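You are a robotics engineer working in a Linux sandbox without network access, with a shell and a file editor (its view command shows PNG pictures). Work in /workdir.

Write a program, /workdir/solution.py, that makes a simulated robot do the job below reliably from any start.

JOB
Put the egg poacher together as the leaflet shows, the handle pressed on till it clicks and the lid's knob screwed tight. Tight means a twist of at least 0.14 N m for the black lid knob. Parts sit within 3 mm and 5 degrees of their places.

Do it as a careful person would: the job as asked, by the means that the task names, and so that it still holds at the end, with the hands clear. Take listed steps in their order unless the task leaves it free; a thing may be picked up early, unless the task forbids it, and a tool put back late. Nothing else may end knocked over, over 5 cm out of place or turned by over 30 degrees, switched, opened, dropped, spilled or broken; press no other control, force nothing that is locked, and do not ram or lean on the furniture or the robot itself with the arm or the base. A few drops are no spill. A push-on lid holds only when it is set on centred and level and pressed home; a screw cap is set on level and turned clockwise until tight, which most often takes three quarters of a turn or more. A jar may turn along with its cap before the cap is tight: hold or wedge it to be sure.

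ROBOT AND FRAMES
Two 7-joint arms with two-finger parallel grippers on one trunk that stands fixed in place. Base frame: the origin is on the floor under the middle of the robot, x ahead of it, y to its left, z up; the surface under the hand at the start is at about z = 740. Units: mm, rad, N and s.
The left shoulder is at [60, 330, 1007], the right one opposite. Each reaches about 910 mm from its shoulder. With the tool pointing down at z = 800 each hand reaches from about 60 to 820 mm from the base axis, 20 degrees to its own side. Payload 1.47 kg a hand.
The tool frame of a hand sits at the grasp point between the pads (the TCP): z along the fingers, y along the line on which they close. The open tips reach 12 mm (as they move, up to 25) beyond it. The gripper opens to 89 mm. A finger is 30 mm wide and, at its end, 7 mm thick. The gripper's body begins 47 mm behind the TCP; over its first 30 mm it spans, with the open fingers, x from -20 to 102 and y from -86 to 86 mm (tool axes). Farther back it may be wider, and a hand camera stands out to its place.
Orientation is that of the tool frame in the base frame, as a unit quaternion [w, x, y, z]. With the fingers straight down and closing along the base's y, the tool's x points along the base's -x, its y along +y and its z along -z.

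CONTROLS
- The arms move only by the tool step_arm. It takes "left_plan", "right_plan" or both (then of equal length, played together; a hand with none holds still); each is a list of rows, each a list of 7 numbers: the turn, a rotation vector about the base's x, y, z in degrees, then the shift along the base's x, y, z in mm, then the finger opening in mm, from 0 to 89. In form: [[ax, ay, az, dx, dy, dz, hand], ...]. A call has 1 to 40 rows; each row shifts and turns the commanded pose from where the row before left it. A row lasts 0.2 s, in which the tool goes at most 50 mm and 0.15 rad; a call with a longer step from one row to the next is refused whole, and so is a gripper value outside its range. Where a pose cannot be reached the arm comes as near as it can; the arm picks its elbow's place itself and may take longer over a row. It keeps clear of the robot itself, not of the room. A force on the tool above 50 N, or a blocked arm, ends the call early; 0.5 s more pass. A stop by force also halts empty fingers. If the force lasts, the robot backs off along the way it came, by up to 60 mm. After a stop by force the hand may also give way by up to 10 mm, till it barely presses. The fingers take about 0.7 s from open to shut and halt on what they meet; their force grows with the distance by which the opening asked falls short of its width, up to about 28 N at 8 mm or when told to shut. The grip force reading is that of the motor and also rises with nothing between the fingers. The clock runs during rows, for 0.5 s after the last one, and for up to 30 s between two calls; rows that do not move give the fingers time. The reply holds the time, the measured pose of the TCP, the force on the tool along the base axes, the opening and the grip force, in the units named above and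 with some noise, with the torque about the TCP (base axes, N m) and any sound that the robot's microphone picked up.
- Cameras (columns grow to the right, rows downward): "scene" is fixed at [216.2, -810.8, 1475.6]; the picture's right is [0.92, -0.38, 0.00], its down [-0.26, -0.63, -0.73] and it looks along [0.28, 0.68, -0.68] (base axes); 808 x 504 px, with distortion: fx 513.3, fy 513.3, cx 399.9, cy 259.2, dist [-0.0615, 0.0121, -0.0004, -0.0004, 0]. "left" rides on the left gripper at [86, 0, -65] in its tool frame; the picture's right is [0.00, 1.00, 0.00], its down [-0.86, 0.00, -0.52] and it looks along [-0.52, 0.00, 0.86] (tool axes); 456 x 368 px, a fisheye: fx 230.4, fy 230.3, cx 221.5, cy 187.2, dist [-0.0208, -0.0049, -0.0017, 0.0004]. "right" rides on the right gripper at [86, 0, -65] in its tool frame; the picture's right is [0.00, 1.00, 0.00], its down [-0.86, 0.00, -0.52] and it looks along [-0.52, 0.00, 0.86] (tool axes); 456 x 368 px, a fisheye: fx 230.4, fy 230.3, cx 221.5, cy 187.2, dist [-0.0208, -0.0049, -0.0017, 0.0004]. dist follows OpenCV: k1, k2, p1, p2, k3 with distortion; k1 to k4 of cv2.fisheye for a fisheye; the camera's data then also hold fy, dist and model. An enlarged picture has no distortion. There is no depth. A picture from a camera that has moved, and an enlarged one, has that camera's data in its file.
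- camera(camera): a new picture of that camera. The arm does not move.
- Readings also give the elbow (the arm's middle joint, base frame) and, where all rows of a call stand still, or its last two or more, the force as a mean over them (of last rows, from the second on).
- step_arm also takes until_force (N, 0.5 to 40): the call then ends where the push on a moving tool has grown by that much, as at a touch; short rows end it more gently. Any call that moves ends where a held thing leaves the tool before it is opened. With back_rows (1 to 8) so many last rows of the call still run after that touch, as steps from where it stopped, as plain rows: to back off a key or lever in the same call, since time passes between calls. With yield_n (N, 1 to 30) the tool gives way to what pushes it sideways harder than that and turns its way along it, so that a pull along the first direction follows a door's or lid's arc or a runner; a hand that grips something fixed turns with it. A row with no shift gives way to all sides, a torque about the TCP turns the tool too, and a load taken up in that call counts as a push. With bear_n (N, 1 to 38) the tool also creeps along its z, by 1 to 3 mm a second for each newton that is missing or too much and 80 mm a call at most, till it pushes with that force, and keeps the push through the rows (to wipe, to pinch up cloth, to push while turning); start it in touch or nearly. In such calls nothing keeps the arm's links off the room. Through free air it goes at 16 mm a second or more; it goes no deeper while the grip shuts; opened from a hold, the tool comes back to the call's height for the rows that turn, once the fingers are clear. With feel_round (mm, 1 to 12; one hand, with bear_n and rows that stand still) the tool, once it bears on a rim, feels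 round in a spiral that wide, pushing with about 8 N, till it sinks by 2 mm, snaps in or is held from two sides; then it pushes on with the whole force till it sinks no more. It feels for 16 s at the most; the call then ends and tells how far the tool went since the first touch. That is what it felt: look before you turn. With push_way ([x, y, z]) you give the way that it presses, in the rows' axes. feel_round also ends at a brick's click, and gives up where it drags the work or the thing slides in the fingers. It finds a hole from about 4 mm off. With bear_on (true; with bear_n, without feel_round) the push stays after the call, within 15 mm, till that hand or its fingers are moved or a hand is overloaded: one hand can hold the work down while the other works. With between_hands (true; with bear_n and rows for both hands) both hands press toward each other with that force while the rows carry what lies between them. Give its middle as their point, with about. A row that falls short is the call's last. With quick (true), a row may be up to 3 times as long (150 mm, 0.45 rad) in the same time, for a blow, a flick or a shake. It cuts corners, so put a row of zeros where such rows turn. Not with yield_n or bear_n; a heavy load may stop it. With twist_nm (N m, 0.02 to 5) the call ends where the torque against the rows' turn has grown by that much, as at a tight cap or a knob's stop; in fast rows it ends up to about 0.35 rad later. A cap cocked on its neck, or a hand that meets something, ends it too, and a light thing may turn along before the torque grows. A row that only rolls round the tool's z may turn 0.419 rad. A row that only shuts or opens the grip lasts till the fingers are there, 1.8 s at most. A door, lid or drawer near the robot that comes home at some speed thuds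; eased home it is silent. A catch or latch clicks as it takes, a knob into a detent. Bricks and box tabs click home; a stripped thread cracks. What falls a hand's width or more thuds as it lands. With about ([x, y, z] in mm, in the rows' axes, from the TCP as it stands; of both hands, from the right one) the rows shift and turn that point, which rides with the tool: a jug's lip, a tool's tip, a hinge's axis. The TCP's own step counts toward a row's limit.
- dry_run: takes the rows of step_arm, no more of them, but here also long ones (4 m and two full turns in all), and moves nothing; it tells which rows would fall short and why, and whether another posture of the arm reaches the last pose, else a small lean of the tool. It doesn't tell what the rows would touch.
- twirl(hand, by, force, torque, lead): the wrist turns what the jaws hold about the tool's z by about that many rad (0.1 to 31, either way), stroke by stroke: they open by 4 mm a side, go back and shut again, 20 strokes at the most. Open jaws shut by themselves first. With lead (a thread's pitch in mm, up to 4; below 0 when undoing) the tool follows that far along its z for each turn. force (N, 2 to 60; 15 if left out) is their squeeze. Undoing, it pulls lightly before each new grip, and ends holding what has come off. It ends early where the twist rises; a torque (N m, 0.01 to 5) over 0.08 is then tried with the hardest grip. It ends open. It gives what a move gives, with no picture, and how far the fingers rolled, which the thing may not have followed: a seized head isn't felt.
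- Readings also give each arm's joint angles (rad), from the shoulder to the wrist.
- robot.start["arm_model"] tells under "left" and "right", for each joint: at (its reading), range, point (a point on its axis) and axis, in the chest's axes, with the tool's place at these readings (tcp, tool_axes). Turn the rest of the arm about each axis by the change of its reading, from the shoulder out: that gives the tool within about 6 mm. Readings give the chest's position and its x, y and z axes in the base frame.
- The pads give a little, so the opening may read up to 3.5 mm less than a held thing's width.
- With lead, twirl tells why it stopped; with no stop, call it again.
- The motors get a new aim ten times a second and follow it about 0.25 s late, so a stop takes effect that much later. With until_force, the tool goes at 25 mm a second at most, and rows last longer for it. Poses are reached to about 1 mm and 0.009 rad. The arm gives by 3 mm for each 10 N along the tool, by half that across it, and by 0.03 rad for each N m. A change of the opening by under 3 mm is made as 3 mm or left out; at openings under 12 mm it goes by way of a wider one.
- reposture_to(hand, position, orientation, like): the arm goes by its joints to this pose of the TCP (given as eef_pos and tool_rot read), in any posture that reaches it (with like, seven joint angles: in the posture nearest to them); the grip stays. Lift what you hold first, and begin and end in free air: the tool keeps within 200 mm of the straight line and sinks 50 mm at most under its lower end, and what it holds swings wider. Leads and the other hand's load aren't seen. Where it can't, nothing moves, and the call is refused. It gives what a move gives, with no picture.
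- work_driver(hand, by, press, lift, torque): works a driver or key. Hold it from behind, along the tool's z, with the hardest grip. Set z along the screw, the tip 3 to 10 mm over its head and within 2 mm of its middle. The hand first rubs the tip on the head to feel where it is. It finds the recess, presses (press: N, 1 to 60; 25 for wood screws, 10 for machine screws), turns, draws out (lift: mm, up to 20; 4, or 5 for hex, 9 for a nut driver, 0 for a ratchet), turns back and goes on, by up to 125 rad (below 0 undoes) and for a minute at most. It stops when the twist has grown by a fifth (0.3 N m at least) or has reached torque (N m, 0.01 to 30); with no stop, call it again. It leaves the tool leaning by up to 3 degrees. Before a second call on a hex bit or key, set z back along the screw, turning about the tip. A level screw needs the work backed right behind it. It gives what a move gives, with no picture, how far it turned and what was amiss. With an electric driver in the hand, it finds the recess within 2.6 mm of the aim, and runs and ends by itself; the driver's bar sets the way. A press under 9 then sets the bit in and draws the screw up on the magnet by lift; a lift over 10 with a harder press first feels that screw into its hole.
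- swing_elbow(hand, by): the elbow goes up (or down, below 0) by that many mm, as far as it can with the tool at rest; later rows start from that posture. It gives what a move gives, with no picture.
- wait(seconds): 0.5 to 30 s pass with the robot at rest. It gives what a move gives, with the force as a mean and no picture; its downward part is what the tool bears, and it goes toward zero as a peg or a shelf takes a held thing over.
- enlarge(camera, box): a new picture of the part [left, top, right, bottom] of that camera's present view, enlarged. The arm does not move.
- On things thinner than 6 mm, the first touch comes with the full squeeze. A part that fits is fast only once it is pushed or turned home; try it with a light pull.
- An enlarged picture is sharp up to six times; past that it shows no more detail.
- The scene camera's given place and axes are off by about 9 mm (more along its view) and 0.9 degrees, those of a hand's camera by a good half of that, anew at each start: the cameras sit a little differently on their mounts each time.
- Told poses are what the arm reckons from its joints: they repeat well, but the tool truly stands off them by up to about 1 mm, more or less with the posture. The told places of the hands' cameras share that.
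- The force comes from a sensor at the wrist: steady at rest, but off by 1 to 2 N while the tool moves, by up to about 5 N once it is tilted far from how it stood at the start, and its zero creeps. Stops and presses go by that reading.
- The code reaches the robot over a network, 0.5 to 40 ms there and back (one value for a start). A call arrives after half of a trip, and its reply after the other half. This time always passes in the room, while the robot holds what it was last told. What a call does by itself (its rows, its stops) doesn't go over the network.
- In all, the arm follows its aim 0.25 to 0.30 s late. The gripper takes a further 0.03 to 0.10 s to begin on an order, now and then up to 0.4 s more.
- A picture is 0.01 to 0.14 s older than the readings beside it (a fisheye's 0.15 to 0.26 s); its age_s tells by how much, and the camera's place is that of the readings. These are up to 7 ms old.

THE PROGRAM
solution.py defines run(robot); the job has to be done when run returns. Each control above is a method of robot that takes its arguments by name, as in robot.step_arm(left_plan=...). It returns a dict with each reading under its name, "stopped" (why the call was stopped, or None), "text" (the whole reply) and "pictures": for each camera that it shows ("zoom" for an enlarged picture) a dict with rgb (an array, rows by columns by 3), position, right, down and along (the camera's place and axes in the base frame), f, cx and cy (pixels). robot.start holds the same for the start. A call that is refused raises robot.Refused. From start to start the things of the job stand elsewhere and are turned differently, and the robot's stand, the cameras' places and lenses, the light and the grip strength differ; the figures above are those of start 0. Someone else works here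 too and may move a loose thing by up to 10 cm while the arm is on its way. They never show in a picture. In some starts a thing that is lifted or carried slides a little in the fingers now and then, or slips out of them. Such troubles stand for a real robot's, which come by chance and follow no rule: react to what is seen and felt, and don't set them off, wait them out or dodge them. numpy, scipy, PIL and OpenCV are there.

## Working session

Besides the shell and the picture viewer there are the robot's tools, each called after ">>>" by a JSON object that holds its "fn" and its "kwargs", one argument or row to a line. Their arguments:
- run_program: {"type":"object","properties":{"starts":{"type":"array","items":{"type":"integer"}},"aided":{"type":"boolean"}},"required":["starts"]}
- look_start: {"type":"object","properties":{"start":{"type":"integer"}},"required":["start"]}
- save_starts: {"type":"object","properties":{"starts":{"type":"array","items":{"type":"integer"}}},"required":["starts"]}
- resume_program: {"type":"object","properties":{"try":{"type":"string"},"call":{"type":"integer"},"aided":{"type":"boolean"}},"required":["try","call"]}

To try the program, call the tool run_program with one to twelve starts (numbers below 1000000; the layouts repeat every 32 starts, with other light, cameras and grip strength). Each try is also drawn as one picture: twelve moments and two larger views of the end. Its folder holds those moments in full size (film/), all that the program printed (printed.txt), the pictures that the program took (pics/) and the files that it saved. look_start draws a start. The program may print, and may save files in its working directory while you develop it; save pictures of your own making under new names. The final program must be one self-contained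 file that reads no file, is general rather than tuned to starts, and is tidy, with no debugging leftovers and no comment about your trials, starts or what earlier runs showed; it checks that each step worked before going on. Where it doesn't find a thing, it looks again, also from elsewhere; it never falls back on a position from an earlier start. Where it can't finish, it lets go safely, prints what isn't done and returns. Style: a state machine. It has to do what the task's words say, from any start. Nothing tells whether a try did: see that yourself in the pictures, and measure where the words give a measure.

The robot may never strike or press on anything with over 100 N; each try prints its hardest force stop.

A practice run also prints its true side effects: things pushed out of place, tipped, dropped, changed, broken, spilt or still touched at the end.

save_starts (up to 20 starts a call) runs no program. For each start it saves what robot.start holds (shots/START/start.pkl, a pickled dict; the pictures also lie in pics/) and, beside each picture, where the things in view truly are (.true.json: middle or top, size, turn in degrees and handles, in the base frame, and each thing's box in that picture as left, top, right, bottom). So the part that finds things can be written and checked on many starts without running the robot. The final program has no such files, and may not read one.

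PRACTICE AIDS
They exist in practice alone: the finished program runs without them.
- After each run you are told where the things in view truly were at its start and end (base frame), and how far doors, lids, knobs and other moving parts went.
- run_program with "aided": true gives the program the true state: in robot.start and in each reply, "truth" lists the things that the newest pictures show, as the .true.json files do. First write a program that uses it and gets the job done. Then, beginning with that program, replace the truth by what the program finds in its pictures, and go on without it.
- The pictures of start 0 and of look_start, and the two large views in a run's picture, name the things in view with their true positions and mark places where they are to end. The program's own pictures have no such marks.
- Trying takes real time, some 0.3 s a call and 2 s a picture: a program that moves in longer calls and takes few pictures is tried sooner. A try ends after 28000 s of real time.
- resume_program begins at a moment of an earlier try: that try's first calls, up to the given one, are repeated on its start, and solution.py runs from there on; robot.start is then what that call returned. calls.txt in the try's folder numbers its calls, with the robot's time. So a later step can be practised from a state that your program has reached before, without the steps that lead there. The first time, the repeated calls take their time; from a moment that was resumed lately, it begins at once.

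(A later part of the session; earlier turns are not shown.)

```bash
cd /workdir && cat src/a_geometry.py src/b_vision.py
```

```text
"""Puts the egg poacher together: handle, rack, four cups, lid and knob.

Lengths are in mm, angles in degrees, forces in N. A pose is a 4x4 matrix, in the base frame
unless said otherwise. Parts are found with the hand cameras: first roughly, on a map of the
table, then exactly, by fitting their outlines in close pictures.
"""
from collections import Counter
from contextlib import suppress
from dataclasses import dataclass, replace
from enum import Enum, auto
from functools import lru_cache
from itertools import product

import cv2
import numpy as np
from scipy.ndimage import gaussian_filter1d, map_coordinates, maximum_filter1d
from scipy.spatial.transform import Rotation


class Trouble(Exception):
    """A step did not go as it should."""


# ---------------------------------------------------------------------------------- poses

def pose_of(position=(0, 0, 0), turn=(0, 0, 0)):
    """The pose with this position and rotation vector."""
    pose = np.eye(4)
    pose[:3, :3] = cv2.Rodrigues(np.radians(np.asarray(turn, float)))[0]
    pose[:3, 3] = position
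    return pose


def upright(x=0, y=0, z=0, yaw=0):
    return pose_of((x, y, z), (0, 0, yaw))


def shifted(pose, x=0, y=0, z=0):
    return pose_of((x, y, z)) @ pose


def apply(pose, points):
    return np.asarray(points, float) @ pose[:3, :3].T + pose[:3, 3]


def inverse(pose):
    return np.linalg.inv(pose)


def yaw_of(pose):
    return np.degrees(np.arctan2(pose[1, 0], pose[0, 0]))


def tilt_of(pose):
    return np.degrees(np.arccos(np.clip(abs(pose[2, 2]), 0, 1)))


def turn_between(start, goal):
    return Rotation.from_matrix(goal[:3, :3] @ start[:3, :3].T).as_rotvec(degrees=True)


def apart(a, b):
    """The distance and the angle between two poses."""
    return np.linalg.norm(a[:3, 3] - b[:3, 3]), np.linalg.norm(turn_between(a, b))


def heading(angle):
    return np.array([np.cos(np.radians(angle)), np.sin(np.radians(angle))])


def bearing(vector):
    return np.degrees(np.arctan2(vector[1], vector[0]))


def wrap(angle, period=360):
    return (angle + period / 2) % period - period / 2


# --------------------------------------------------------------------------------- shapes

@dataclass
class Solid:
    """A convex piece of a part, and how its outline shows in a picture."""
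    points: np.ndarray
    edge: str           # a key of EDGE_STRENGTH
    layer: int = 0      # it hides the outlines of its own layer and of lower ones
    opaque: bool = True

    def moved(self, pose, layer):
        return replace(self, points=apply(pose, self.points), layer=layer)


def lathe(*profile, centre=(0, 0), count=72):
    """Points on rings, each given as (radius, height)."""
    x, y = heading(np.arange(count) * 360 / count)
    return np.vstack([np.column_stack([centre[0] + r * x, centre[1] + r * y, np.full(count, z)])
                      for r, z in profile])


def bar(ends, widths, heights, corners=(0, 0)):
    """Points on a bar along x, with a width and a corner radius at each end."""
    points = []
    for x, width, radius, way in zip(ends, widths, corners, (-1, 1)):
        for (c, s), side, z in product(heading(np.linspace(0, 90, 5)).T, (-1, 1), heights):
            points.append((x + way * radius * (c - 1), side * (width / 2 + radius * (s - 1)), z))
    return np.array(points)


@dataclass(eq=False)
class Kind:
    """A kind of part. Its origin lies at its foot; x points along its bracket, tail or tab."""
    name: str
    solids: list
    blocks: list        # the room it takes: (from x, to x, radius, top)
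    symmetry: float     # the turn after which it looks the same; 0 if it is round
    count: int = 1
    width: float = 0    # between the fingers
    grip_z: float = 0   # height at which the fingers hold it
    tip_z: float = 0    # height of the fingertips then
    floor_z: float = 0  # the lowest that a corner of a leaning finger may come
    opening: float = 0  # of the fingers before and after the grip
    pitches: tuple = () # leans of the hand with which it can be seated
    tipping: float = 0  # of a part that has fallen over: the turn about y that helps it up

    @property
    def points(self):
        return np.vstack([solid.points for solid in self.solids])

    def fallen(self, tilt):
        """The same part lying on the table, its x axis raised by tilt; the origin under the grip."""
        turn = pose_of(turn=(0, -tilt, 0)) @ pose_of((0, 0, -self.grip_z))
        points = apply(turn, self.points)
        height, radius = -points[:, 2].min(), np.hypot(*points.T[:2]).max()
        solids = [replace(solid.moved(shifted(turn, z=height), 0), edge="black")
                  for solid in self.solids if solid.opaque]
        return replace(self, solids=solids, blocks=[(0, 0, radius, np.ptp(points[:, 2]))], symmetry=360,
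                       grip_z=height, tip_z=max(2, height - 10), floor_z=1.5, tipping=min(tilt, 85))


TABLE_Z = 740.0
PAN_RADIUS, PAN_RIM, PAN_FLOOR = 101.5, 64, 4.5
LUG_RADIUS, BRACKET_TOP, LUG_TOP = 130, 50, 62.5
HANDLE_TOP, HANDLE_MIDDLE, HOLE_CIRCLE, LID_BOSS, STUD_TOP = 18, 68.7, 54.1, 42, 53.5
RACK_SEAT, CUP_SEAT, LID_SEAT, CUP_FLANGE = 41, 20, 57, 26.5
HOLE_BEARINGS = (45, 135, 225, 315)
PAN_HULL = lathe((PAN_RADIUS, PAN_RIM), (85, 0))

PAN = Kind("pan", [
    Solid(lathe((PAN_RADIUS, PAN_RIM), count=144), "steel", layer=1),
    Solid(bar((100, 148.6), (26, 26), [BRACKET_TOP - 0.3]), "steel"),
], [(0, 0, PAN_RADIUS, PAN_RIM), (100, 136, 14, LUG_TOP)], 360)

HANDLE = Kind("handle", [
    Solid(bar((-17.95, 22.05), (26, 26), (0, HANDLE_TOP), (5, 5)), "black"),
    Solid(bar((20, 110.6), (21, 28), (0, HANDLE_TOP)), "black"),
    Solid(bar((110.6, 155.4), (28, 24.5), (0, HANDLE_TOP), (0, 5)), "black"),
], [(-6, 143, 15, HANDLE_TOP)], 360,
    width=26, grip_z=10, tip_z=3.5, floor_z=2, opening=56, pitches=(0, 8, -8, 16, -16, 24))

RACK = Kind("rack", [
    Solid(lathe((94.6, 2), count=144), "steel", opaque=False),
    *[Solid(lathe((32.3, 2), centre=HOLE_CIRCLE * heading(a)), "hole", opaque=False) for a in HOLE_BEARINGS],
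    Solid(lathe((8, 2), (8, 30), (6, 32), count=36), "dark", layer=1),
], [(0, 0, 94.6, 2), (0, 0, 8, 32)], 90,
    width=16, grip_z=18, tip_z=6, floor_z=4.5, opening=46, pitches=(0, 8, -8, 16))

CUP = Kind("cup", [
    Solid(lathe((36, 25), (36, 27)), "black"),
    Solid(lathe((19, 0.5), (22.8, 3), (26.8, 9), (30.15, 17), (31.5, 25)), "black"),
    Solid(lathe((30, 27)), "dark", layer=1, opaque=False),
    Solid(np.array([(x, side * y, z) for x in (32.5, 35) for side in (-1, 1)
                    for y, z in ((9, 27), (9, 40.3), (8.1, 42.4), (6, 43.3))]), "tab", layer=2),
], [(0, 0, 36, 43.3)], 360, count=4,
    width=72, grip_z=26, tip_z=20, floor_z=9, opening=89, pitches=(0, 8, -8))

LID = Kind("lid", [
    Solid(lathe((102.1, 9.4), count=144), "steel", opaque=False),
    Solid(lathe((12.5, LID_BOSS), count=48), "steel", opaque=False),
], [(0, 0, 102.1, 12), (0, 0, 60, 30), (0, 0, 13, STUD_TOP)], 0,
    width=26, grip_z=37, tip_z=31.5, floor_z=30.5, opening=56, pitches=(0, 8, -8, 14))

KNOB = Kind("knob", [
    Solid(lathe((12.5, 0), (12.5, 12), count=48), "black"),
    Solid(lathe((12.5, 12), (19, 18), (19, 25.6), (18.1, 27.1), (16, 28), count=48), "black"),
], [(0, 0, 19, 28)], 0,
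    width=38, grip_z=22, tip_z=12, floor_z=4, opening=66, pitches=(0,))

PARTS = (LID, RACK, HANDLE, CUP, KNOB)
FALLEN = {CUP: [CUP.fallen(166)], KNOB: [KNOB.fallen(70), KNOB.fallen(180)]}

LEAFLET_HALF, LEAFLET_LEAN, LEAFLET_TOP, LEAFLET_DEPTH = 210, 32, 270, 190


def fingertip(opening):
    """How far the fingertips reach beyond the TCP; they swing on 55 mm links."""
    return np.sqrt(55 ** 2 - (opening / 2 - 9.035) ** 2) - 29.74


def gripper_boxes(opening):
    """The gripper as boxes in the tool frame: ((x, x), (y, y), (z, z))."""
    tip, inner = fingertip(opening), opening / 2
    boxes = [((-20, 20), (-55, 55), (-77, -47))]
    for side in (-1, 1):
        boxes += [((-15, 15), (side * inner, side * (inner + 7)), (tip - 15, tip)),
                  ((-16, 16), (side * inner, side * (inner + 14)), (tip - 55, tip - 15)),
                  ((-19, 19), (side * inner, side * (inner + 26)), (-50, tip - 36)),
                  ((-19, 19), (side * inner / 2, side * min(inner + 48, 86)), (-70, tip - 53))]
    return boxes


@lru_cache
def gripper_points(opening):
    """Points all over the gripper, its camera and the wrist, in the tool frame."""
    boxes = gripper_boxes(opening) + [((66, 104), (-22, 22), (-90, -46)),
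                                      ((-40, 60), (-60, 60), (-150, -85)),
                                      ((-80, 50), (-50, 50), (-250, -150))]
    return np.array([point for box in boxes for point in product(
        *[np.linspace(a, b, 2 + int(abs(b - a) // 25)) for a, b in box])])


# ------------------------------------------------------------------------------- pictures

class Camera:
    """What has been learnt about one hand's camera."""

    def __init__(self):
        self.mount = np.eye(4)      # its true pose in the frame that it is told to have
        self.calibrated = False


class View:
    """One picture of a hand's camera, with the geometry to read it."""

    def __init__(self, picture, camera, tool, opening):
        self.camera, self.tool = camera, tool
        rgb = np.asarray(picture["rgb"], np.float32)
        self.channels = {"light": rgb.mean(2),
                         "green": rgb[..., 1] - (rgb[..., 0] + rgb[..., 2]) / 2}
        u, _, vt = np.linalg.svd(np.array([picture[k] for k in ("right", "down", "along")]).T)
        self.told = pose_of(picture["position"])
        self.told[:3, :3] = u @ vt
        self.focal = np.array([picture["f"], picture.get("fy", picture["f"])], float)
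        self.centre = np.array([picture["cx"], picture["cy"]], float)
        self.fisheye = picture["dist"] if picture.get("model") == "fisheye" else None
        self.clear = np.zeros(rgb.shape[:2], np.uint8)
        self.clear[4:-4, 4:-4] = 1
        if self.fisheye is not None:
            rows, columns = np.indices(self.clear.shape)
            self.clear[np.hypot(columns - self.centre[0], rows - self.centre[1])
                       > 1.02 * self.focal[0]] = 0
        for box in gripper_boxes(opening):
            self.hide(apply(tool, list(product(*box))), 2 if camera.calibrated else 7)

    @property
    def eye(self):
        return (self.told @ self.camera.mount)[:3, 3]

    def pixels(self, points, mount=None):
        frame = self.told @ (self.camera.mount if mount is None else mount)
        local = (points - frame[:3, 3]) @ frame[:3, :3]
        if self.fisheye is None:
            scale = 1 / np.maximum(local[..., 2], 1)
        else:
            radius = np.hypot(local[..., 0], local[..., 1]) + 1e-9
            angle = np.arctan2(radius, local[..., 2])
            bend = np.polyval([*self.fisheye[::-1], 1], np.minimum(angle, 1.3) ** 2)
            scale = angle * bend / radius
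        return self.centre + self.focal * local[..., :2] * scale[..., None]

    def outline(self, points, step):
        """Evenly spaced points on the outline of a convex solid, and the way it runs there."""
        rays = points - self.eye
        middle = rays.mean(0) / np.linalg.norm(rays.mean(0))
        across = np.linalg.svd(middle[None])[2][1:]
        if np.dot(np.cross(*across), middle) < 0:
            across = across[::-1]
        flat = rays @ across.T / np.maximum(rays @ middle, 1)[:, None]
        corners = points[cv2.convexHull(flat.astype(np.float32), returnPoints=False)[:, 0]]
        sides = np.roll(corners, -1, 0) - corners
        lengths = np.linalg.norm(sides, axis=1) + 1e-9
        ends = np.cumsum(lengths)
        along = np.arange(step / 2, ends[-1], step)
        side = np.searchsorted(ends, along)
        ways = sides[side] / lengths[side, None]
        return corners[side] + ways * (along - ends[side] + lengths[side])[:, None], ways

    def silhouette(self, points, margin=0):
        """The mask of the pixels that a convex solid covers."""
        mask = np.zeros_like(self.clear)
        border = np.clip(self.pixels(self.outline(points, 1.5)[0]), -5000, 5000)
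        polygon = [np.round(border * 8).astype(np.int32)]
        cv2.fillPoly(mask, polygon, 1, shift=3)
        width = 2 + 2 * margin * self.focal[0] / np.linalg.norm(points.mean(0) - self.eye)
        cv2.polylines(mask, polygon, True, 1, int(width), shift=3)
        return mask

    def hide(self, points, margin):
        """Leaves what a convex solid covers out of all later measurements."""
        self.clear &= 1 - self.silhouette(points, margin)


def lookup(mask, pixels):
    return map_coordinates(mask, [pixels[:, 1], pixels[:, 0]], order=0) > 0


# -------------------------------------------------------------------------- outline fitting

EDGE_CONTRAST = {"light": 0.2, "green": 0.04}   # slope of a clear edge, per pixel and brightness
EDGE_STRENGTH = {       # from the rise of both channels on the way out of a solid
    "steel": lambda light, green: green,
    "hole": lambda light, green: -green,
    "dark": lambda light, green: 1.5 * light,
    "black": lambda light, green: light + green / 2,
    "tab": lambda light, green: 1.5 * abs(light) + green / 2,
    "any": lambda light, green: np.maximum(1.5 * abs(light), abs(green)),
}
FAINTEST_EDGE = 0.3


class Edges:
    """Points on a part's outline in one view, and the edge strength across it at each."""

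    def __init__(self, view, solids, pose, reach):
        self.view = view
        placed = [apply(pose, solid.points) for solid in solids]
        masks = [view.silhouette(points, 0.3) if solid.opaque else None
                 for solid, points in zip(solids, placed)]
        samples = []
        for index, solid in enumerate(solids):
            points, ways = view.outline(placed[index], 0.5 + np.ptp(solid.points, axis=0).max() / 50)
            free = view.clear.copy()
            for other, mask in enumerate(masks):
                if other != index and mask is not None and solids[other].layer >= solid.layer:
                    free &= 1 - mask
            seen = lookup(free, view.pixels(points))
            samples.append((points[seen], ways[seen], np.full(seen.sum(), index)))
        points, ways, self.solid = (np.concatenate(column) for column in zip(*samples))
        self.points = apply(inverse(pose), points)
        self.pixels = view.pixels(points)
        along = view.pixels(points + 0.1 * ways) - self.pixels
        along /= np.linalg.norm(along, axis=1, keepdims=True) + 1e-12
        self.normals = np.column_stack([along[:, 1], -along[:, 0]])
        self.scale = view.focal[0] / np.linalg.norm(points - view.eye, axis=1)     # pixels a mm
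        self.half = int(2 * (reach * self.scale.max(initial=0) + 1.5))
        self.strength = self.profiles(solids, along)

    def profiles(self, solids, along):
        """The edge strength along each normal, in steps of half a pixel."""
        steps = np.arange(-self.half - 6, self.half + 7) / 2
< truncated lines 350-378 >
..., the sum of the edge strength within slack of them."""
        if not len(self.points):
            return np.zeros(len(offsets))
        near = maximum_filter1d(self.strength, 1 + 2 * int(2 * slack * self.scale.mean()), axis=1)
        near = np.tanh(np.maximum(near, 0) ** 2 * 2)
        index = np.clip(np.round(2 * offsets * self.scale).astype(int) + self.half, 0, 2 * self.half)
        return near[np.arange(len(self.points)), index].sum(1)


@dataclass
class Fit:
    pose: np.ndarray
    matched: int        # outline points that lie on an edge in the pictures
    visible: int

    @property
    def quality(self):
        return self.matched / max(self.visible, 20)


def nudged(pose, change, pivot):
    """The pose after a shift and a turn, given in a frame that rides with it."""
    return pose @ pivot @ pose_of(change[:3], change[3:6]) @ inverse(pivot)


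def solve(misses, spread, start, tolerance):
    """Robust least squares; spread tells how far each unknown may stray from zero."""
    free = np.flatnonzero(spread)
    values = np.array(start, float)
    for _ in range(6):
        miss = misses(values)
        slopes = np.column_stack([(misses(values + 0.01 * np.eye(len(values))[k]) - miss) / 0.01
                                  for k in free])
        weights = 1 / (1 + (miss / tolerance) ** 2) ** 2 / tolerance ** 2 / 8
        prior = 1 / np.asarray(spread, float)[free] ** 2
        values[free] -= np.linalg.solve(slopes.T @ (slopes * weights[:, None]) + np.diag(prior),
                                        slopes.T @ (miss * weights) + prior * values[free])
    return values


def sweep(views, solids, pose, ranges, pivot):
    """Tries all changes within ranges (three shifts, three turns) for the best outline."""
    free = np.flatnonzero(ranges)
    size = max(np.linalg.norm(apply(inverse(pivot), solid.points), axis=1).max() for solid in solids)
    levers = np.array([1, 1, 1, *[np.radians(size)] * 3])
    extents = np.asarray(ranges) * levers
    step = max(0.6, (np.prod(2 * extents[free]) / 5000) ** (1 / len(free)))
    counts = np.ceil(extents[free] / step).astype(int)
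    changes = np.array(list(product(*[np.linspace(-ranges[k], ranges[k], 2 * count + 1)
                                      for k, count in zip(free, counts)])))
    score = np.zeros(len(changes))
    for view in views:
        edges = Edges(view, solids, pose, np.linalg.norm(extents))
        slopes = np.array([edges.offsets(nudged(pose, np.eye(6)[k], pivot)) for k in free])
        score += edges.support(changes @ slopes, step * 0.6)
    best = np.zeros(6)
    best[free] = changes[score.argmax()]
    return best


def fit_outline(views, solids, pose, ranges, spread, pivot=np.eye(4)):
    """Fits a part's pose to the views: a sweep over ranges, then least squares on the edges."""
    change = sweep(views, solids, pose, ranges, pivot) if np.any(ranges) else np.zeros(6)
    for reach in (2.5, 1.2, 0.6):
        edges = [Edges(view, solids, nudged(pose, change, pivot), reach) for view in views]
        peaks = [each.peaks() for each in edges]

        def misses(values):
            trial = nudged(pose, values, pivot)
            return np.concatenate([(each.offsets(trial) - offset)[found]
                                   for each, (offset, found) in zip(edges, peaks)])

        change = solve(misses, spread, change, reach / 2 + 0.2)
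    pose = nudged(pose, change, pivot)
    matched = sum((found & (abs(each.offsets(pose) - offset) < 0.35 + 0.8 / each.scale)).sum()
                  for each, (offset, found) in zip(edges, peaks))
    return Fit(pose, int(matched), sum(len(each.points) for each in edges))


def fit_standing(views, solids, pose, reach, turn=0, pivot=np.eye(4)):
    """Fits a part that stands upright at a known height, within a reach and a turn of the pose."""
    fit = fit_outline(views, solids, pose, (reach, reach, 0, 0, 0, turn * (turn > 3)),
                      (reach + 1, reach + 1, 1, 0, 0, turn), pivot)
    fit.pose[2, 3] = pose[2, 3]
    return fit


def leaning(kind, tilt, way, raised=0):
    """The pose of a part that leans one way, its lowest point raised this far over the origin."""
    pose = upright(yaw=way) @ pose_of(turn=(0, tilt, 0))
    return shifted(pose, z=raised - apply(pose, kind.points)[:, 2].min())


def on_any_ground(solids):
    """The solids as they show where the green table may not be behind them."""
    return [replace(solid, edge="any") if solid.edge in ("steel", "hole") else solid for solid in solids]


def fit_leaning(views, kind, pose):
    """Fits a rack or lid that may lie at any slant: first by its rim, then as a whole."""
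    for reach in (16, 8, 4):
        pose = fit_outline(views, kind.solids[:1], pose, (reach, reach, reach, reach / 2, reach / 2, 0),
                           (20, 20, 20, 10, 10, 0)).pose
    return fit_outline(views, on_any_ground(kind.solids), pose,
                       (0, 0, 0, 0, 0, kind.symmetry / 2), (3, 3, 3, 2, 2, 45))


def best_fit(fits):
    return max(fits, key=lambda fit: fit.quality)


def likeliest(first, *others):
    """The first fit, unless another one is clearly better."""
    best = best_fit(others)
    return best if best.quality > first.quality + 0.05 else first


def find_tab(view, pose):
    """The cup's pose, turned to where its tab shows beyond its flange."""
    flange, tab = CUP.solids[0], replace(CUP.solids[-1], edge="black", layer=0)

    def support(yaw):
        edges = Edges(view, [flange, tab], pose @ upright(yaw=yaw), 0.8)
        edges.strength[edges.solid == 0] = 0
        return edges.support(np.zeros((1, len(edges.points))), 0.8)[0]

    return pose @ upright(yaw=max(range(0, 360, 3), key=support))


def calibrate(views, kind, pose):
    """Finds how the camera sits on its mount, from views of one part from several sides.

    Gives the share of the outline that is then matched in the worst view.
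    """
    camera = views[0].camera
    fits = [fit_outline([view], kind.solids, pose, (24, 24, 12, 0, 0, 0),
                        (30, 30, 15, 1, 1, 10 if kind.symmetry else 0)) for view in views]
    poses, mount = [each.pose for each in fits], camera.mount
    spread = [30, 30, 1, 0.1, 0.1, 10 if kind.symmetry else 0, 8, 8, 8, 1.5, 1.5, 1.5]
    values = np.zeros(12)
    for reach, tolerance in ((1.2, 20), (2.5, 1), (1.2, 0.5), (0.8, 0.4)):
        edges = [Edges(view, kind.solids, seen, reach) for view, seen in zip(views, poses)]
        peaks = [each.peaks() for each in edges]

        def misses(trial):
            part, lens = pose @ pose_of(trial[:3], trial[3:6]), mount @ pose_of(trial[6:9], trial[9:])
            return np.concatenate([(each.offsets(part, lens) - offset)[found]
                                   for each, (offset, found) in zip(edges, peaks)])

        values = solve(misses, np.multiply(spread, max(1, tolerance)), values, tolerance)
        camera.mount = mount @ pose_of(values[6:9], values[9:])
        poses = [pose @ pose_of(values[:3], values[3:6])] * len(views)
    matched = [(found & (abs(each.offsets(poses[0]) - offset) < 0.8)).mean()
               for each, (offset, found) in zip(edges, peaks)]
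    return min(matched)


# ------------------------------------------------------------------------------ table map

CELL = 2.5
MAP_X, MAP_Y = np.meshgrid(np.arange(100, 1200, CELL), np.arange(-850, 850, CELL), indexing="ij")


def ring(low, high):
    return lambda u, v: (np.hypot(u, v) >= low) & (np.hypot(u, v) <= high)


def holes(radius):
    offset = HOLE_CIRCLE / np.sqrt(2)
    return lambda u, v: np.hypot(abs(u) - offset, abs(v) - offset) < radius


def shaft(margin):
    return lambda u, v: (abs(u) < 86 + margin) & (abs(v) < 12 + margin)


PATTERNS = {    # height, half size, where the part is, where bare table is, turns to try
    PAN: (PAN_RIM, 120, ring(85, 100), ring(104, 118)),
    LID: (10, 120, ring(93, 101), lambda u, v: ring(60, 86)(u, v) | ring(107, 118)(u, v)),
    RACK: (2, 110, lambda u, v: ring(14, 93)(u, v) & ~holes(34)(u, v),
           lambda u, v: holes(29)(u, v) | ring(98, 108)(u, v), range(0, 90, 5)),
    HANDLE: (10, 110, shaft(0), lambda u, v: shaft(18)(u, v) & ~shaft(6)(u, v), range(0, 180, 4)),
    CUP: (24, 55, ring(0, 34), ring(39, 52)),
    KNOB: (20, 35, ring(0, 17), ring(23, 34)),
}


class TableMap:
    """Wide views of the table, laid over each other on level planes, to find things roughly."""

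    def __init__(self, views):
        self.views = views
        self.clear = [view.clear.copy() for view in views]
        self.covered = [self.classify(view) for view in views]
        bare = cv2.morphologyEx((self.layer(0, unseen=1) < 0.4).astype(np.uint8),
                                cv2.MORPH_OPEN, np.ones((9, 9), np.uint8))
        rows, columns = (np.flatnonzero(counts > 250 / CELL) for counts in (bare.sum(1), bare.sum(0)))
        if not len(rows) or not len(columns):
            raise Trouble("the table is not in view")
        self.corners = np.array([(MAP_X[rows[end], 0], MAP_Y[0, columns[end]]) for end in (0, -1)])
        self.on_table = np.zeros_like(bare)
        self.on_table[rows[0] + 4:rows[-1] - 3, columns[0] + 4:columns[-1] - 3] = 1

    def classify(self, view):
        """For each pixel, how unlike the green table it looks."""
        light, green = (cv2.GaussianBlur(view.channels[name], (0, 0), 0.8) for name in ("light", "green"))
        green = green / (light + 10)
        pixels = self.place(view, 0)[0][::4, ::4].reshape(-1, 2)
        pixels = pixels[lookup(view.clear, pixels)].astype(int)
        greens, lights = green[pixels[:, 1], pixels[:, 0]], light[pixels[:, 1], pixels[:, 0]]
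        greenest = greens > np.percentile(greens, 70)
        dark = (0.5 - light / np.median(lights[greenest])) / 0.15
        grey = (np.median(greens[greenest]) - green - 0.055) / 0.06
        return np.clip(np.maximum(dark, grey), 0, 1)

    def place(self, view, height):
        """Where the cells at a height lie in a view, and how well it sees them."""
        cells = np.dstack([MAP_X, MAP_Y, np.full_like(MAP_X, TABLE_Z + height)])
        rays = view.eye - cells
        weights = 1e4 * rays[..., 2] ** 2 / (rays ** 2).sum(2) ** 2
        return view.pixels(cells).astype(np.float32), weights

    def layer(self, height, unseen=0):
        """How surely something covers each cell of the plane at that height."""
        total, weight = 1e-6 * unseen, 1e-6
        for view, clear, covered in zip(self.views, self.clear, self.covered):
            pixels, weights = self.place(view, height)
            weights = weights * cv2.remap(clear, pixels, None, cv2.INTER_NEAREST)
            total = total + weights * cv2.remap(covered, pixels, None, cv2.INTER_LINEAR)
            weight = weight + weights
        return (total / weight).astype(np.float32)

    def erase(self, points, margin=5):
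        """Takes a thing that has been found out of the views."""
        for view, clear in zip(self.views, self.clear):
            clear &= 1 - view.silhouette(points, margin)

    def match(self, layer, size, inside, outside, yaws=(0,)):
        """The best place for a pattern, and its score: the cover inside less that outside."""
        cells = np.arange(-(size // CELL), size // CELL + 1) * CELL
        best = -1, None
        for yaw in yaws:
            (c, s), x, y = heading(yaw), cells[:, None], cells[None, :]
            u, v = c * x + s * y, c * y - s * x
            plus, minus = inside(u, v), outside(u, v)
            score = cv2.filter2D(layer, -1, (plus / plus.sum() - minus / minus.sum()).astype(np.float32))
            cell = np.unravel_index((score * self.on_table).argmax(), score.shape)
            if score[cell] > best[0]:
                best = score[cell], upright(MAP_X[cell], MAP_Y[cell], TABLE_Z, yaw)
        return best

    def find_leaflet(self):
        """The pose of the middle of the leaflet's lower edge, x pointing into it."""
        score, pose = self.match(
            self.layer(0) * self.on_table, 250, lambda u, v: (abs(u - 30) < 30) & (abs(v) < LEAFLET_HALF),
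            lambda u, v: (abs(u) < 30) & (abs(v) < LEAFLET_HALF + 30) & ((u < 0) | (abs(v) > LEAFLET_HALF)),
            range(-44, 45, 2))
        if score < 0.55:
            return None
        top = LEAFLET_TOP * np.tan(np.radians(LEAFLET_LEAN))
        self.erase(apply(pose, [(x, side * LEAFLET_HALF, z) for side in (-1, 1)
                                for x, z in ((0, 0), (top, LEAFLET_TOP), (LEAFLET_DEPTH, 0))]), 12)
        return pose

    def find(self, kind):
        """The pose of the clearest part of this kind that is not found yet, or None."""
        height, *pattern = PATTERNS[kind]
        score, pose = self.match(np.maximum(self.layer(height), 1 - self.on_table), *pattern)
        if score < {LID: 0.3, PAN: 0.4}.get(kind, 0.6):
            return None
        if kind is PAN:
            pose = pose @ upright(yaw=self.bracket_yaw(pose))
            self.erase(apply(pose, PAN_HULL))
        if kind is HANDLE:
            pose = pose @ upright(-HANDLE_MIDDLE)
        if kind is CUP:
            self.erase(apply(pose, lathe((36, 43), (36, 25), (22, 0))))
        for solid in kind.solids:
            self.erase(apply(pose, solid.points))
        return pose

    def find_leaning(self, kind):
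        """The pose of a rack or lid that lies askew or on top of something, found by its rim, or None."""
        for view, clear in zip(self.views, self.clear):
            table = self.place(view, 0)[0][self.on_table > 0].astype(np.int32)
            clear &= cv2.fillConvexPoly(0 * clear, cv2.convexHull(table), 1)
        layers = [self.layer(height)[::2, ::2] for height in range(0, 220, 10)]
        radius, _, height = kind.solids[0].points[0]
        rings = lathe((radius - 4, height), (radius + 8, height), count=24)
        best = 0.15, None
        for tilt, way, raised in product(range(1, 41, 6), range(0, 360, 20), (0, 20, 40, 60)):
            pose = leaning(kind, tilt, way, raised)
            cells = np.round(apply(pose, rings) / (2 * CELL, 2 * CELL, 10)).astype(int)
            covers = [np.roll(layers[z], (-x, -y), (0, 1)) for x, y, z in cells]
            score = (sum(covers[:24]) - sum(covers[24:])) / 24 * self.on_table[::2, ::2]
            cell = np.unravel_index(score.argmax(), score.shape)
            if score[cell] > best[0]:
                best = score[cell], shifted(pose, MAP_X[::2, ::2][cell], MAP_Y[::2, ::2][cell], TABLE_Z)
        return best[1]

    def bracket_yaw(self, pose):
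        """The way in which a narrow thing sticks out from the pan's rim."""
        layer = self.layer(BRACKET_TOP)

        def mean(yaw, offsets):
            cells = apply(pose @ upright(yaw=yaw), list(product(range(112, 146, 3), offsets, [0])))
            return map_coordinates(layer, ((cells[:, :2] - [MAP_X[0, 0], MAP_Y[0, 0]]) / CELL).T, order=1).mean()

        return max(range(360), key=lambda yaw: mean(yaw, (-10, -5, 0, 5, 10)) - mean(yaw, (-22, -17, 17, 22)))
```

```bash
cd /workdir && sed -n 128,165p src/b_vision.py; cat src/c_hand.py src/d_scene.py src/e_motion.py
```

```text
    def profiles(self, solids, along):
        """The edge strength along each normal, in steps of half a pixel."""
        steps = np.arange(-self.half - 6, self.half + 7) / 2
        grid = (self.pixels[:, None, None] + steps[:, None, None] * self.normals[:, None, None]
                + np.arange(-1.5, 2)[:, None] * along[:, None, None])

        samples = {name: map_coordinates(channel, [grid[..., 1], grid[..., 0]], order=1, mode="nearest").mean(2)
                   for name, channel in self.view.channels.items()}
        level = samples["light"].mean(1, keepdims=True) + 20
        light, green = (2 * gaussian_filter1d(samples[name], 2, axis=1, order=1) / level / contrast
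                        for name, contrast in EDGE_CONTRAST.items())
        strength = np.zeros_like(light)
        for index, solid in enumerate(solids):
            rows = self.solid == index
            strength[rows] = EDGE_STRENGTH[solid.edge](light[rows], green[rows])
        return strength[:, 6:-6]

    def offsets(self, pose, mount=None):
        """How far each point moves along its normal if the part has this pose."""
        moved = self.view.pixels(apply(pose, self.points), mount) - self.pixels
        return (moved * self.normals).sum(1) / self.scale

    def peaks(self):
        """The offset of the strongest edge on each normal, and whether there is one."""
        best = self.strength[:, 1:-1].argmax(1) + 1
        before, top, after = (self.strength[np.arange(len(best)), best + k] for k in (-1, 0, 1))
        between = np.clip(0.5 * (before - after) / np.minimum(before - 2 * top + after, -1e-6), -1, 1)
        found = (top > FAINTEST_EDGE) & (top >= before) & (top >= after)
        return (best + between - self.half) / 2 / self.scale, found

    def support(self, offsets, slack):
        """For each row of offsets, the sum of the edge strength within slack of them."""
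        if not len(self.points):
            return np.zeros(len(offsets))
        near = maximum_filter1d(self.strength, 1 + 2 * int(2 * slack * self.scale.mean()), axis=1)
        near = np.tanh(np.maximum(near, 0) ** 2 * 2)
        index = np.clip(np.round(2 * offsets * self.scale).astype(int) + self.half, 0, 2 * self.half)


# ---------------------------------------------------------------------------------- hands

FINGERS_DOWN = np.diag([1.0, -1.0, -1.0, 1.0])
EYE_IN_TOOL = np.array([86.0, 0.0, -65.0])
UPPER_ARM, FOREARM, FOREARM_DROOP, WRIST_OFFSET, WRIST_BEHIND_TCP = 298, 351, 13, 76, 247
LONGEST_STRETCH, WIDEST_TWIST, ROW_TURN = 640, 162, 8
USUAL_POSTURE = (0, -5, 0, 120, 0, 72, 0)


def tool_pose(position, facing, pitch=0):
    """Fingers down, the camera on the side of `facing`; pitch swings the fingers to that side."""
    return upright(*position, facing) @ FINGERS_DOWN @ pose_of(turn=(0, pitch, 0))


class Hand:
    """One arm with its gripper and camera."""

    def __init__(self, robot, name, readings):
        self.robot, self.name, self.readings = robot, name, readings
        self.side = 1 if name == "left" else -1
        self.shoulder = np.array([60, 330 * self.side, 1007])
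        self.home = self.join([470, 370 * self.side, 1030, 0, 0, 0, 0])
        self.camera = Camera()
        self.asked_opening = 89
        self.load = None        # the part in the fingers
        self.held = None        # its pose in the tool frame
        self.heard_snap = False

    def read(self, key):
        return np.array(self.readings[f"{self.name}_{key}"], float)

    @property
    def pose(self):
        w, x, y, z = self.read("tool_rot")
        pose = pose_of(self.read("eef_pos"))
        pose[:3, :3] = Rotation.from_quat([x, y, z, w]).as_matrix()
        return pose

    @property
    def opening(self):
        return float(self.read("opening"))

    def holds(self, width):
        """Whether the fingers squeeze a thing of about this width."""
        return self.read("grip_force") > 8 and abs(self.opening - width) < 5

    def lowest(self):
        """The height of the gripper's lowest point."""
        return apply(self.pose, gripper_points(round(self.opening)))[:, 2].min()

    # What the arm can reach.

    def to_wrist(self, tool):
        """The way from the shoulder to the point of the tool's axis that lies at the wrist."""
        return tool[:3, 3] - WRIST_BEHIND_TCP * tool[:3, 2] - self.shoulder

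    def stretch(self, tool):
        """How far the arm has to stretch from the shoulder to the wrist."""
        way = self.to_wrist(tool)
        along = way @ tool[:3, 2]
        return np.hypot(along, np.linalg.norm(way - along * tool[:3, 2]) - WRIST_OFFSET)

    def posture(self, tool):
        """How steeply the upper arm rises, and how far the tool is bent from the forearm."""
        way, stretch = self.to_wrist(tool), self.stretch(tool)
        ahead, aside, up = upright(yaw=bearing(way))[:3, :3].T @ tool[:3, 2]
        slope = np.arctan2(way[2] - WRIST_OFFSET * ahead, np.hypot(*way[:2]) + WRIST_OFFSET * up)
        at_shoulder, at_wrist = (np.arccos((near ** 2 + stretch ** 2 - far ** 2) / (2 * near * stretch))
                                 for near, far in ((UPPER_ARM, FOREARM), (FOREARM, UPPER_ARM)))
        bend = slope - at_wrist - np.arctan2(up, ahead) + abs(aside) / 2
        return np.degrees(slope + at_shoulder), np.degrees(bend) - FOREARM_DROOP

    def split(self, tool):
        """Position, lean and twist. The twist is zero midway between the last joint's stops."""
        axis = np.array([tool[1, 2], -tool[0, 2], 0])
        lean = axis / (np.linalg.norm(axis) + 1e-12) * tilt_of(tool)
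        facing = yaw_of(pose_of(turn=-lean) @ tool)
        return np.array([*tool[:3, 3], *lean, wrap(facing - bearing(self.to_wrist(tool)))])

    def join(self, values):
        leaning = pose_of(values[:3], values[3:6])
        azimuth = bearing(self.to_wrist(leaning @ FINGERS_DOWN))
        return leaning @ upright(yaw=azimuth + values[6]) @ FINGERS_DOWN

    def twist(self, tool):
        return self.split(tool)[6]

    def strain(self, tool):
        """The cost of a pose: zero at ease, infinite out of reach or across the other arm's way."""
        stretch = self.stretch(tool)
        if not 210 < stretch < LONGEST_STRETCH:
            return np.inf
        twist, (rise, bend) = abs(self.twist(tool)), self.posture(tool)
        across = tilt_of(tool) > 55 and self.side * (self.shoulder + self.to_wrist(tool))[1] < 0
        if twist > WIDEST_TWIST or bend < 14 or across:
            return np.inf
        return (max(0, stretch - 605) / 10 + max(0, twist - 120) / 15
                + max(0, 24 - bend) / 4 + max(0, rise - 100) / 8)

    def within_reach(self, tool):
        """The pose, drawn toward the shoulder as far as the arm's length asks."""
        while self.stretch(tool) > LONGEST_STRETCH:
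            way = self.to_wrist(tool)
            tool = shifted(tool, *(-4 * way / np.linalg.norm(way)))
        return tool

    # Moves.

    def call(self, control, **arguments):
        """Runs a control. True if a touch or a twist that was asked for ended it."""
        reply = getattr(self.robot, control)(**arguments)
        self.readings.update(reply)
        self.heard_snap |= "snap" in str(reply.get("heard"))
        if reply["stopped"] and "asked" not in reply["stopped"]:
            raise Trouble(reply["stopped"])
        return bool(reply["stopped"])

    def play(self, rows, **options):
        """Runs rows of turn and shift. True if a touch or a twist that was asked for ended them."""
        rows = [[*map(float, row), float(self.asked_opening)] for row in rows]
        return any(self.call("step_arm", **{f"{self.name}_plan": rows[first:first + 40]}, **options)
                   for first in range(0, len(rows), 40))

    def follow(self, poses, rest=0, **options):
        poses = [self.pose, *poses]
        rows = [[*turn_between(a, b), *(b[:3, 3] - a[:3, 3])] for a, b in zip(poses, poses[1:])]
        return self.play(rows + [[0] * 6] * rest, **options)

    def path(self, goals, speed):
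        """The poses, one for each row, on straight legs through the goals."""
        here, poses = self.split(self.pose), []
        last_joint = self.side * np.degrees(self.read("joint angles")[6])
        here[6] = last_joint + wrap(here[6] - last_joint)
        for goal in goals:
            there = self.split(goal)
            stop = max(172, abs(here[6]))
            there[6] = min(there[6], there[6] - 360, there[6] + 360,
                           key=lambda twist: abs(twist - here[6]) + 30 * max(0, abs(twist) - stop))
            count = 1 + int(max(np.linalg.norm(there[:3] - here[:3]) / speed, abs(there[6] - here[6]) / ROW_TURN))
            while True:
                leg = [self.join(values) for values in np.linspace(here, there, count + 1)]
                widest = max(apart(a, b)[1] for a, b in zip(leg, leg[1:]))
                if widest <= ROW_TURN:
                    break
                count = max(count + 1, int(count * widest / ROW_TURN))
            poses += [self.within_reach(pose) for pose in leg[1:-1]] + leg[-1:]
            here = there
        return poses

    def move(self, *goals, speed=35):
        """Moves through free air and comes to rest."""
        for _ in range(2):
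            poses = self.path(goals, speed)
            for first in range(0, len(poses), 12):
                self.raise_elbow()
                self.follow(poses[first:first + 12], rest=2 if first + 12 >= len(poses) else 0)
            distance, angle = apart(self.pose, goals[-1])
            if distance < 2.5 and angle < 1.5:
                return
            goals = goals[-1:]
        raise Trouble(f"the {self.name} hand did not get to its goal")

    def settle(self, goal):
        """Moves to a goal that is near, more exactly."""
        for _ in range(4):
            self.follow(self.path([goal], 10), rest=1)
            if apart(self.pose, goal)[0] < 0.3:
                return

    def raise_elbow(self):
        """Brings the elbow back up if it has wandered to the side, where the walls are."""
        elbow = (self.read("elbow") - self.shoulder)[:2]
        aside = abs(elbow @ heading(bearing(self.to_wrist(self.pose)) + 90))
        if aside > (35 if elbow[1] * self.side > 70 else 80):
            self.call("swing_elbow", hand=self.name, by=100)

    @property
    def wound_up(self):
        """Whether the shoulder has turned so far that the arm may meet a joint's stop."""
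        return abs(self.read("joint angles")[[0, 2]]).max() > np.radians(100)

    def unwind(self):
        """Takes the usual posture, with the hand at home."""
        x, y, z, w = Rotation.from_matrix(self.home[:3, :3]).as_quat().tolist()
        self.call("reposture_to", hand=self.name, position=self.home[:3, 3].tolist(),
                  orientation=[w, x, y, z], like=np.radians(USUAL_POSTURE).tolist())

    def lower(self, goal, beyond=0, force=4):
        """Sinks to the goal and beyond it, slowly at the end. True if it met something."""
        above = self.pose[2, 3] - goal[2, 3]
        heights = [*np.arange(above, 7, -4), *np.arange(min(above, 6), -beyond, -1), -beyond]
        return self.follow([shifted(goal, z=height) for height in heights], until_force=force)

    def rise(self, height, speed=10):
        self.follow(self.path([self.within_reach(shifted(self.pose, z=height))], speed))

    def grip(self, opening):
        if opening != self.asked_opening:
            self.asked_opening = opening
            self.play([[0] * 6])

    # Pictures.

    def view(self, picture):
        return View(picture, self.camera, self.pose, self.opening)

    def look(self, points=None, margin=0):
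        """A new picture; an enlarged one if the points with their margin fill a part of the view."""
        if points is not None:
            wide = self.view(self.lens())
            pixels = wide.pixels(points)
            pixels = pixels[(abs(pixels - wide.centre) < wide.centre).all(1)]
            pad = 6 + margin * wide.focal[0] / np.linalg.norm(points - wide.eye, axis=1).min()
            if len(pixels) and np.ptp(pixels, axis=0).max() + 2 * pad < 290:
                half = max(38, np.ptp(pixels, axis=0).max() / 2 + pad)
                middle = (pixels.min(0) + pixels.max(0)) / 2
                limit = np.array(wide.clear.shape[::-1]) - 1
                box = [*np.maximum(middle - half, 0), *np.minimum(middle + half, limit)]
                reply = self.robot.enlarge(camera=self.name, box=[int(edge) for edge in box])
                return self.view(reply["pictures"]["zoom"])
        return self.view(self.robot.camera(camera=self.name)["pictures"][self.name])

    def lens(self):
        """A picture like the first one, with the camera's place of now."""
        first = self.robot.start["pictures"][self.name]
        right, down, along = [0, 1, 0], [-0.856, 0, -0.517], [-0.517, 0, 0.856]
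        turn = self.pose[:3, :3]
        return {**first, "position": apply(self.pose, EYE_IN_TOOL),
                "right": turn @ right, "down": turn @ down, "along": turn @ along}


# ---------------------------------------------------------------------------------- scene

@dataclass(eq=False)
class Part:
    kind: Kind
    pose: np.ndarray
    doubtful: bool = False      # it may have fallen over, or lean on something

    @property
    def points(self):
        return apply(self.pose, self.kind.points)

    @property
    def middle(self):
        return self.points.min(0) / 2 + self.points.max(0) / 2

    @property
    def top(self):
        return max(start[2] for start, _, _ in self.blocks())

    @property
    def on_table(self):
        return self.pose[2, 3] < TABLE_Z + 10

    def blocks(self):
        slope = np.hypot(*self.pose[:2, 2])
        return [(*apply(self.pose, [(start, 0, top), (end, 0, top)]) + (0, 0, radius * slope), radius)
                for start, end, radius, top in self.kind.blocks]

    def gap(self, others):
        """The level distance to the nearest of other parts; below zero if one overhangs it."""
        return min([beside(np.linspace(start, end, 12), block).min() - radius
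                    for start, end, radius in self.blocks()
                    for other in others for block in other.blocks()], default=np.inf)


def beside(points, block):
    """The level distance from each point to a block's side."""
    start, end, radius = block
    way, offsets = (end - start)[:2], points[:, :2] - start[:2]
    share = np.clip(offsets @ way / max(way @ way, 1e-9), 0, 1)
    return np.linalg.norm(offsets - share[:, None] * way, axis=1) - radius


SEATS = {       # where the parts belong, in the pan's frame
    HANDLE: [upright(LUG_RADIUS, 0, BRACKET_TOP)],
    RACK: [upright(z=RACK_SEAT, yaw=yaw) for yaw in range(0, 360, 90)],
    CUP: [upright(*HOLE_CIRCLE * heading(yaw), CUP_SEAT, yaw) for yaw in HOLE_BEARINGS],
    LID: [upright(z=LID_SEAT, yaw=yaw) for yaw in range(0, 360, 30)],
    KNOB: [upright(z=LID_SEAT + LID_BOSS, yaw=yaw) for yaw in range(0, 360, 30)],
}


class Scene:
    """Where things are believed to be."""

    def __init__(self):
        self.corners = None     # of the table: the near right and the far left one
        self.leaflet = None
        self.pan = None
        self.loose = []
        self.seated = []        # parts on the pan, posed in the pan's frame

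    def assembly(self):
        if self.pan is None:
            return []
        return [self.pan] + [Part(part.kind, self.pan.pose @ part.pose) for part in self.seated]

    def others(self, part):
        return [other for other in self.loose if other is not part]

    def obstacles(self, part):
        """What the fingers must keep off when they take the part."""
        return self.others(part) + (self.assembly() if part.on_table else [])

    def of(self, kind):
        return [part for part in self.loose if part.kind is kind]

    def unchecked(self):
        """The parts that lie on the pan but are not known to sit right."""
        return [part for part in self.loose if not part.on_table]

    def doubtful(self):
        return [part for part in self.loose if part.doubtful and part.kind is not HANDLE]

    def mounted(self, kind):
        return next(part for part in self.assembly() if part.kind is kind)

    def missing(self, kind):
        """How many parts of the kind are not on the pan yet."""
        return kind.count - sum(part.kind is kind for part in self.seated)

    def seats(self, kind):
        """The free places for a part of the kind."""
        return [self.pan.pose @ seat for seat in SEATS[kind] if not any(
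            part.kind is kind and apart(part.pose, seat)[0] < 20 for part in self.seated)]

    def nearest_seat(self, part):
        return min(self.seats(part.kind), key=lambda seat: sum(apart(seat, part.pose) * np.array([10, 1])))

    def seat(self, part):
        self.loose.remove(part)
        self.seated.append(Part(part.kind, inverse(self.pan.pose) @ part.pose))

    def handle_room(self):
        """The handle as it will stick out from the pan."""
        return Part(HANDLE, self.pan.pose @ SEATS[HANDLE][0])

    def inside_table(self, points):
        low, high = self.corners
        return np.minimum(points[:, :2] - low, high - points[:, :2]).min(1)

    def from_walls(self, points):
        """Walls may stand at the table's far edge and at its sides."""
        if self.corners is None:
            return np.full(len(points), np.inf)
        ahead = np.maximum(points, [self.corners[0, 0] + 300, -np.inf, -np.inf])
        return self.inside_table(ahead) + 20

    def from_leaflet(self, points):
        if self.leaflet is None:
            return np.full(len(points), np.inf)
        x, y, z = apply(inverse(self.leaflet), points).T
        c, s = heading(LEAFLET_LEAN)
        return np.max([abs(y) - LEAFLET_HALF, z * s - x * c, -x, z - LEAFLET_TOP], axis=0) - 6

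    def clearance(self, points, parts=()):
        """How far the points stay from the parts, the leaflet and the walls."""
        gaps = [self.from_walls(points), self.from_leaflet(points)]
        gaps += [np.maximum(beside(points, block), points[:, 2] - block[0][2])
                 for part in parts for block in part.blocks()]
        return np.min(gaps)


# --------------------------------------------------------------------------------- travel

LOWEST_TRAVEL = TABLE_Z + 62


class Motion:
    """Takes one hand at a time over the table, clear of what stands on it."""

    def __init__(self, scene, hands):
        self.scene, self.hands = scene, hands

    def body(self, hand, tool):
        """Points on the hand and its load, with the tool at this pose."""
        points = gripper_points(round(hand.opening))
        if hand.load:
            points = np.vstack([points, Part(hand.load.kind, hand.held).points[::3]])
        return apply(tool, points)

    def room(self, hand, tool):
        points = self.body(hand, tool)
        parts = self.scene.assembly() + self.scene.others(hand.load)
        return min(self.scene.clearance(points, parts), points[:, 2].min() - LOWEST_TRAVEL + 25)

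    def lifted(self, hand, tool, height):
        return hand.within_reach(shifted(tool, z=max(0, height - self.body(hand, tool)[:, 2].min())))

    def cross(self, hand, goal):
        """Goes up, across and down, as low as is safe; by way of a nearer point if need be."""
        best = -np.inf, None
        for drawn_in, rise in product((0, 90, 180), (0, 25, 70, 100)):
            route = [self.lifted(hand, end, LOWEST_TRAVEL + rise) for end in (hand.pose, goal)]
            if drawn_in:
                route[1:1] = [shifted(end, x=-min(drawn_in, max(0, end[0, 3] - 480))) for end in route]
            across = hand.path(route, 30)[len(hand.path(route[:1], 30)):]
            room = min(self.room(hand, tool) for tool in across)
            if room > best[0] + 2:
                best = room, route
            if room > 18:
                break
        if best[0] < min(0, self.room(hand, best[1][0]) - 2):
            raise Trouble(f"no free way for the {hand.name} hand")
        hand.move(*best[1], goal)

    def park(self, hand):
        if apart(hand.pose, hand.home)[0] > 5:
            self.cross(hand, hand.home)
        if hand.wound_up:
            hand.unwind()

    def travel(self, hand, goal):
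        for other in self.hands:
            if other is not hand:
                self.park(other)
        if hand.wound_up and not hand.load:
            self.park(hand)
        self.cross(hand, goal)
```

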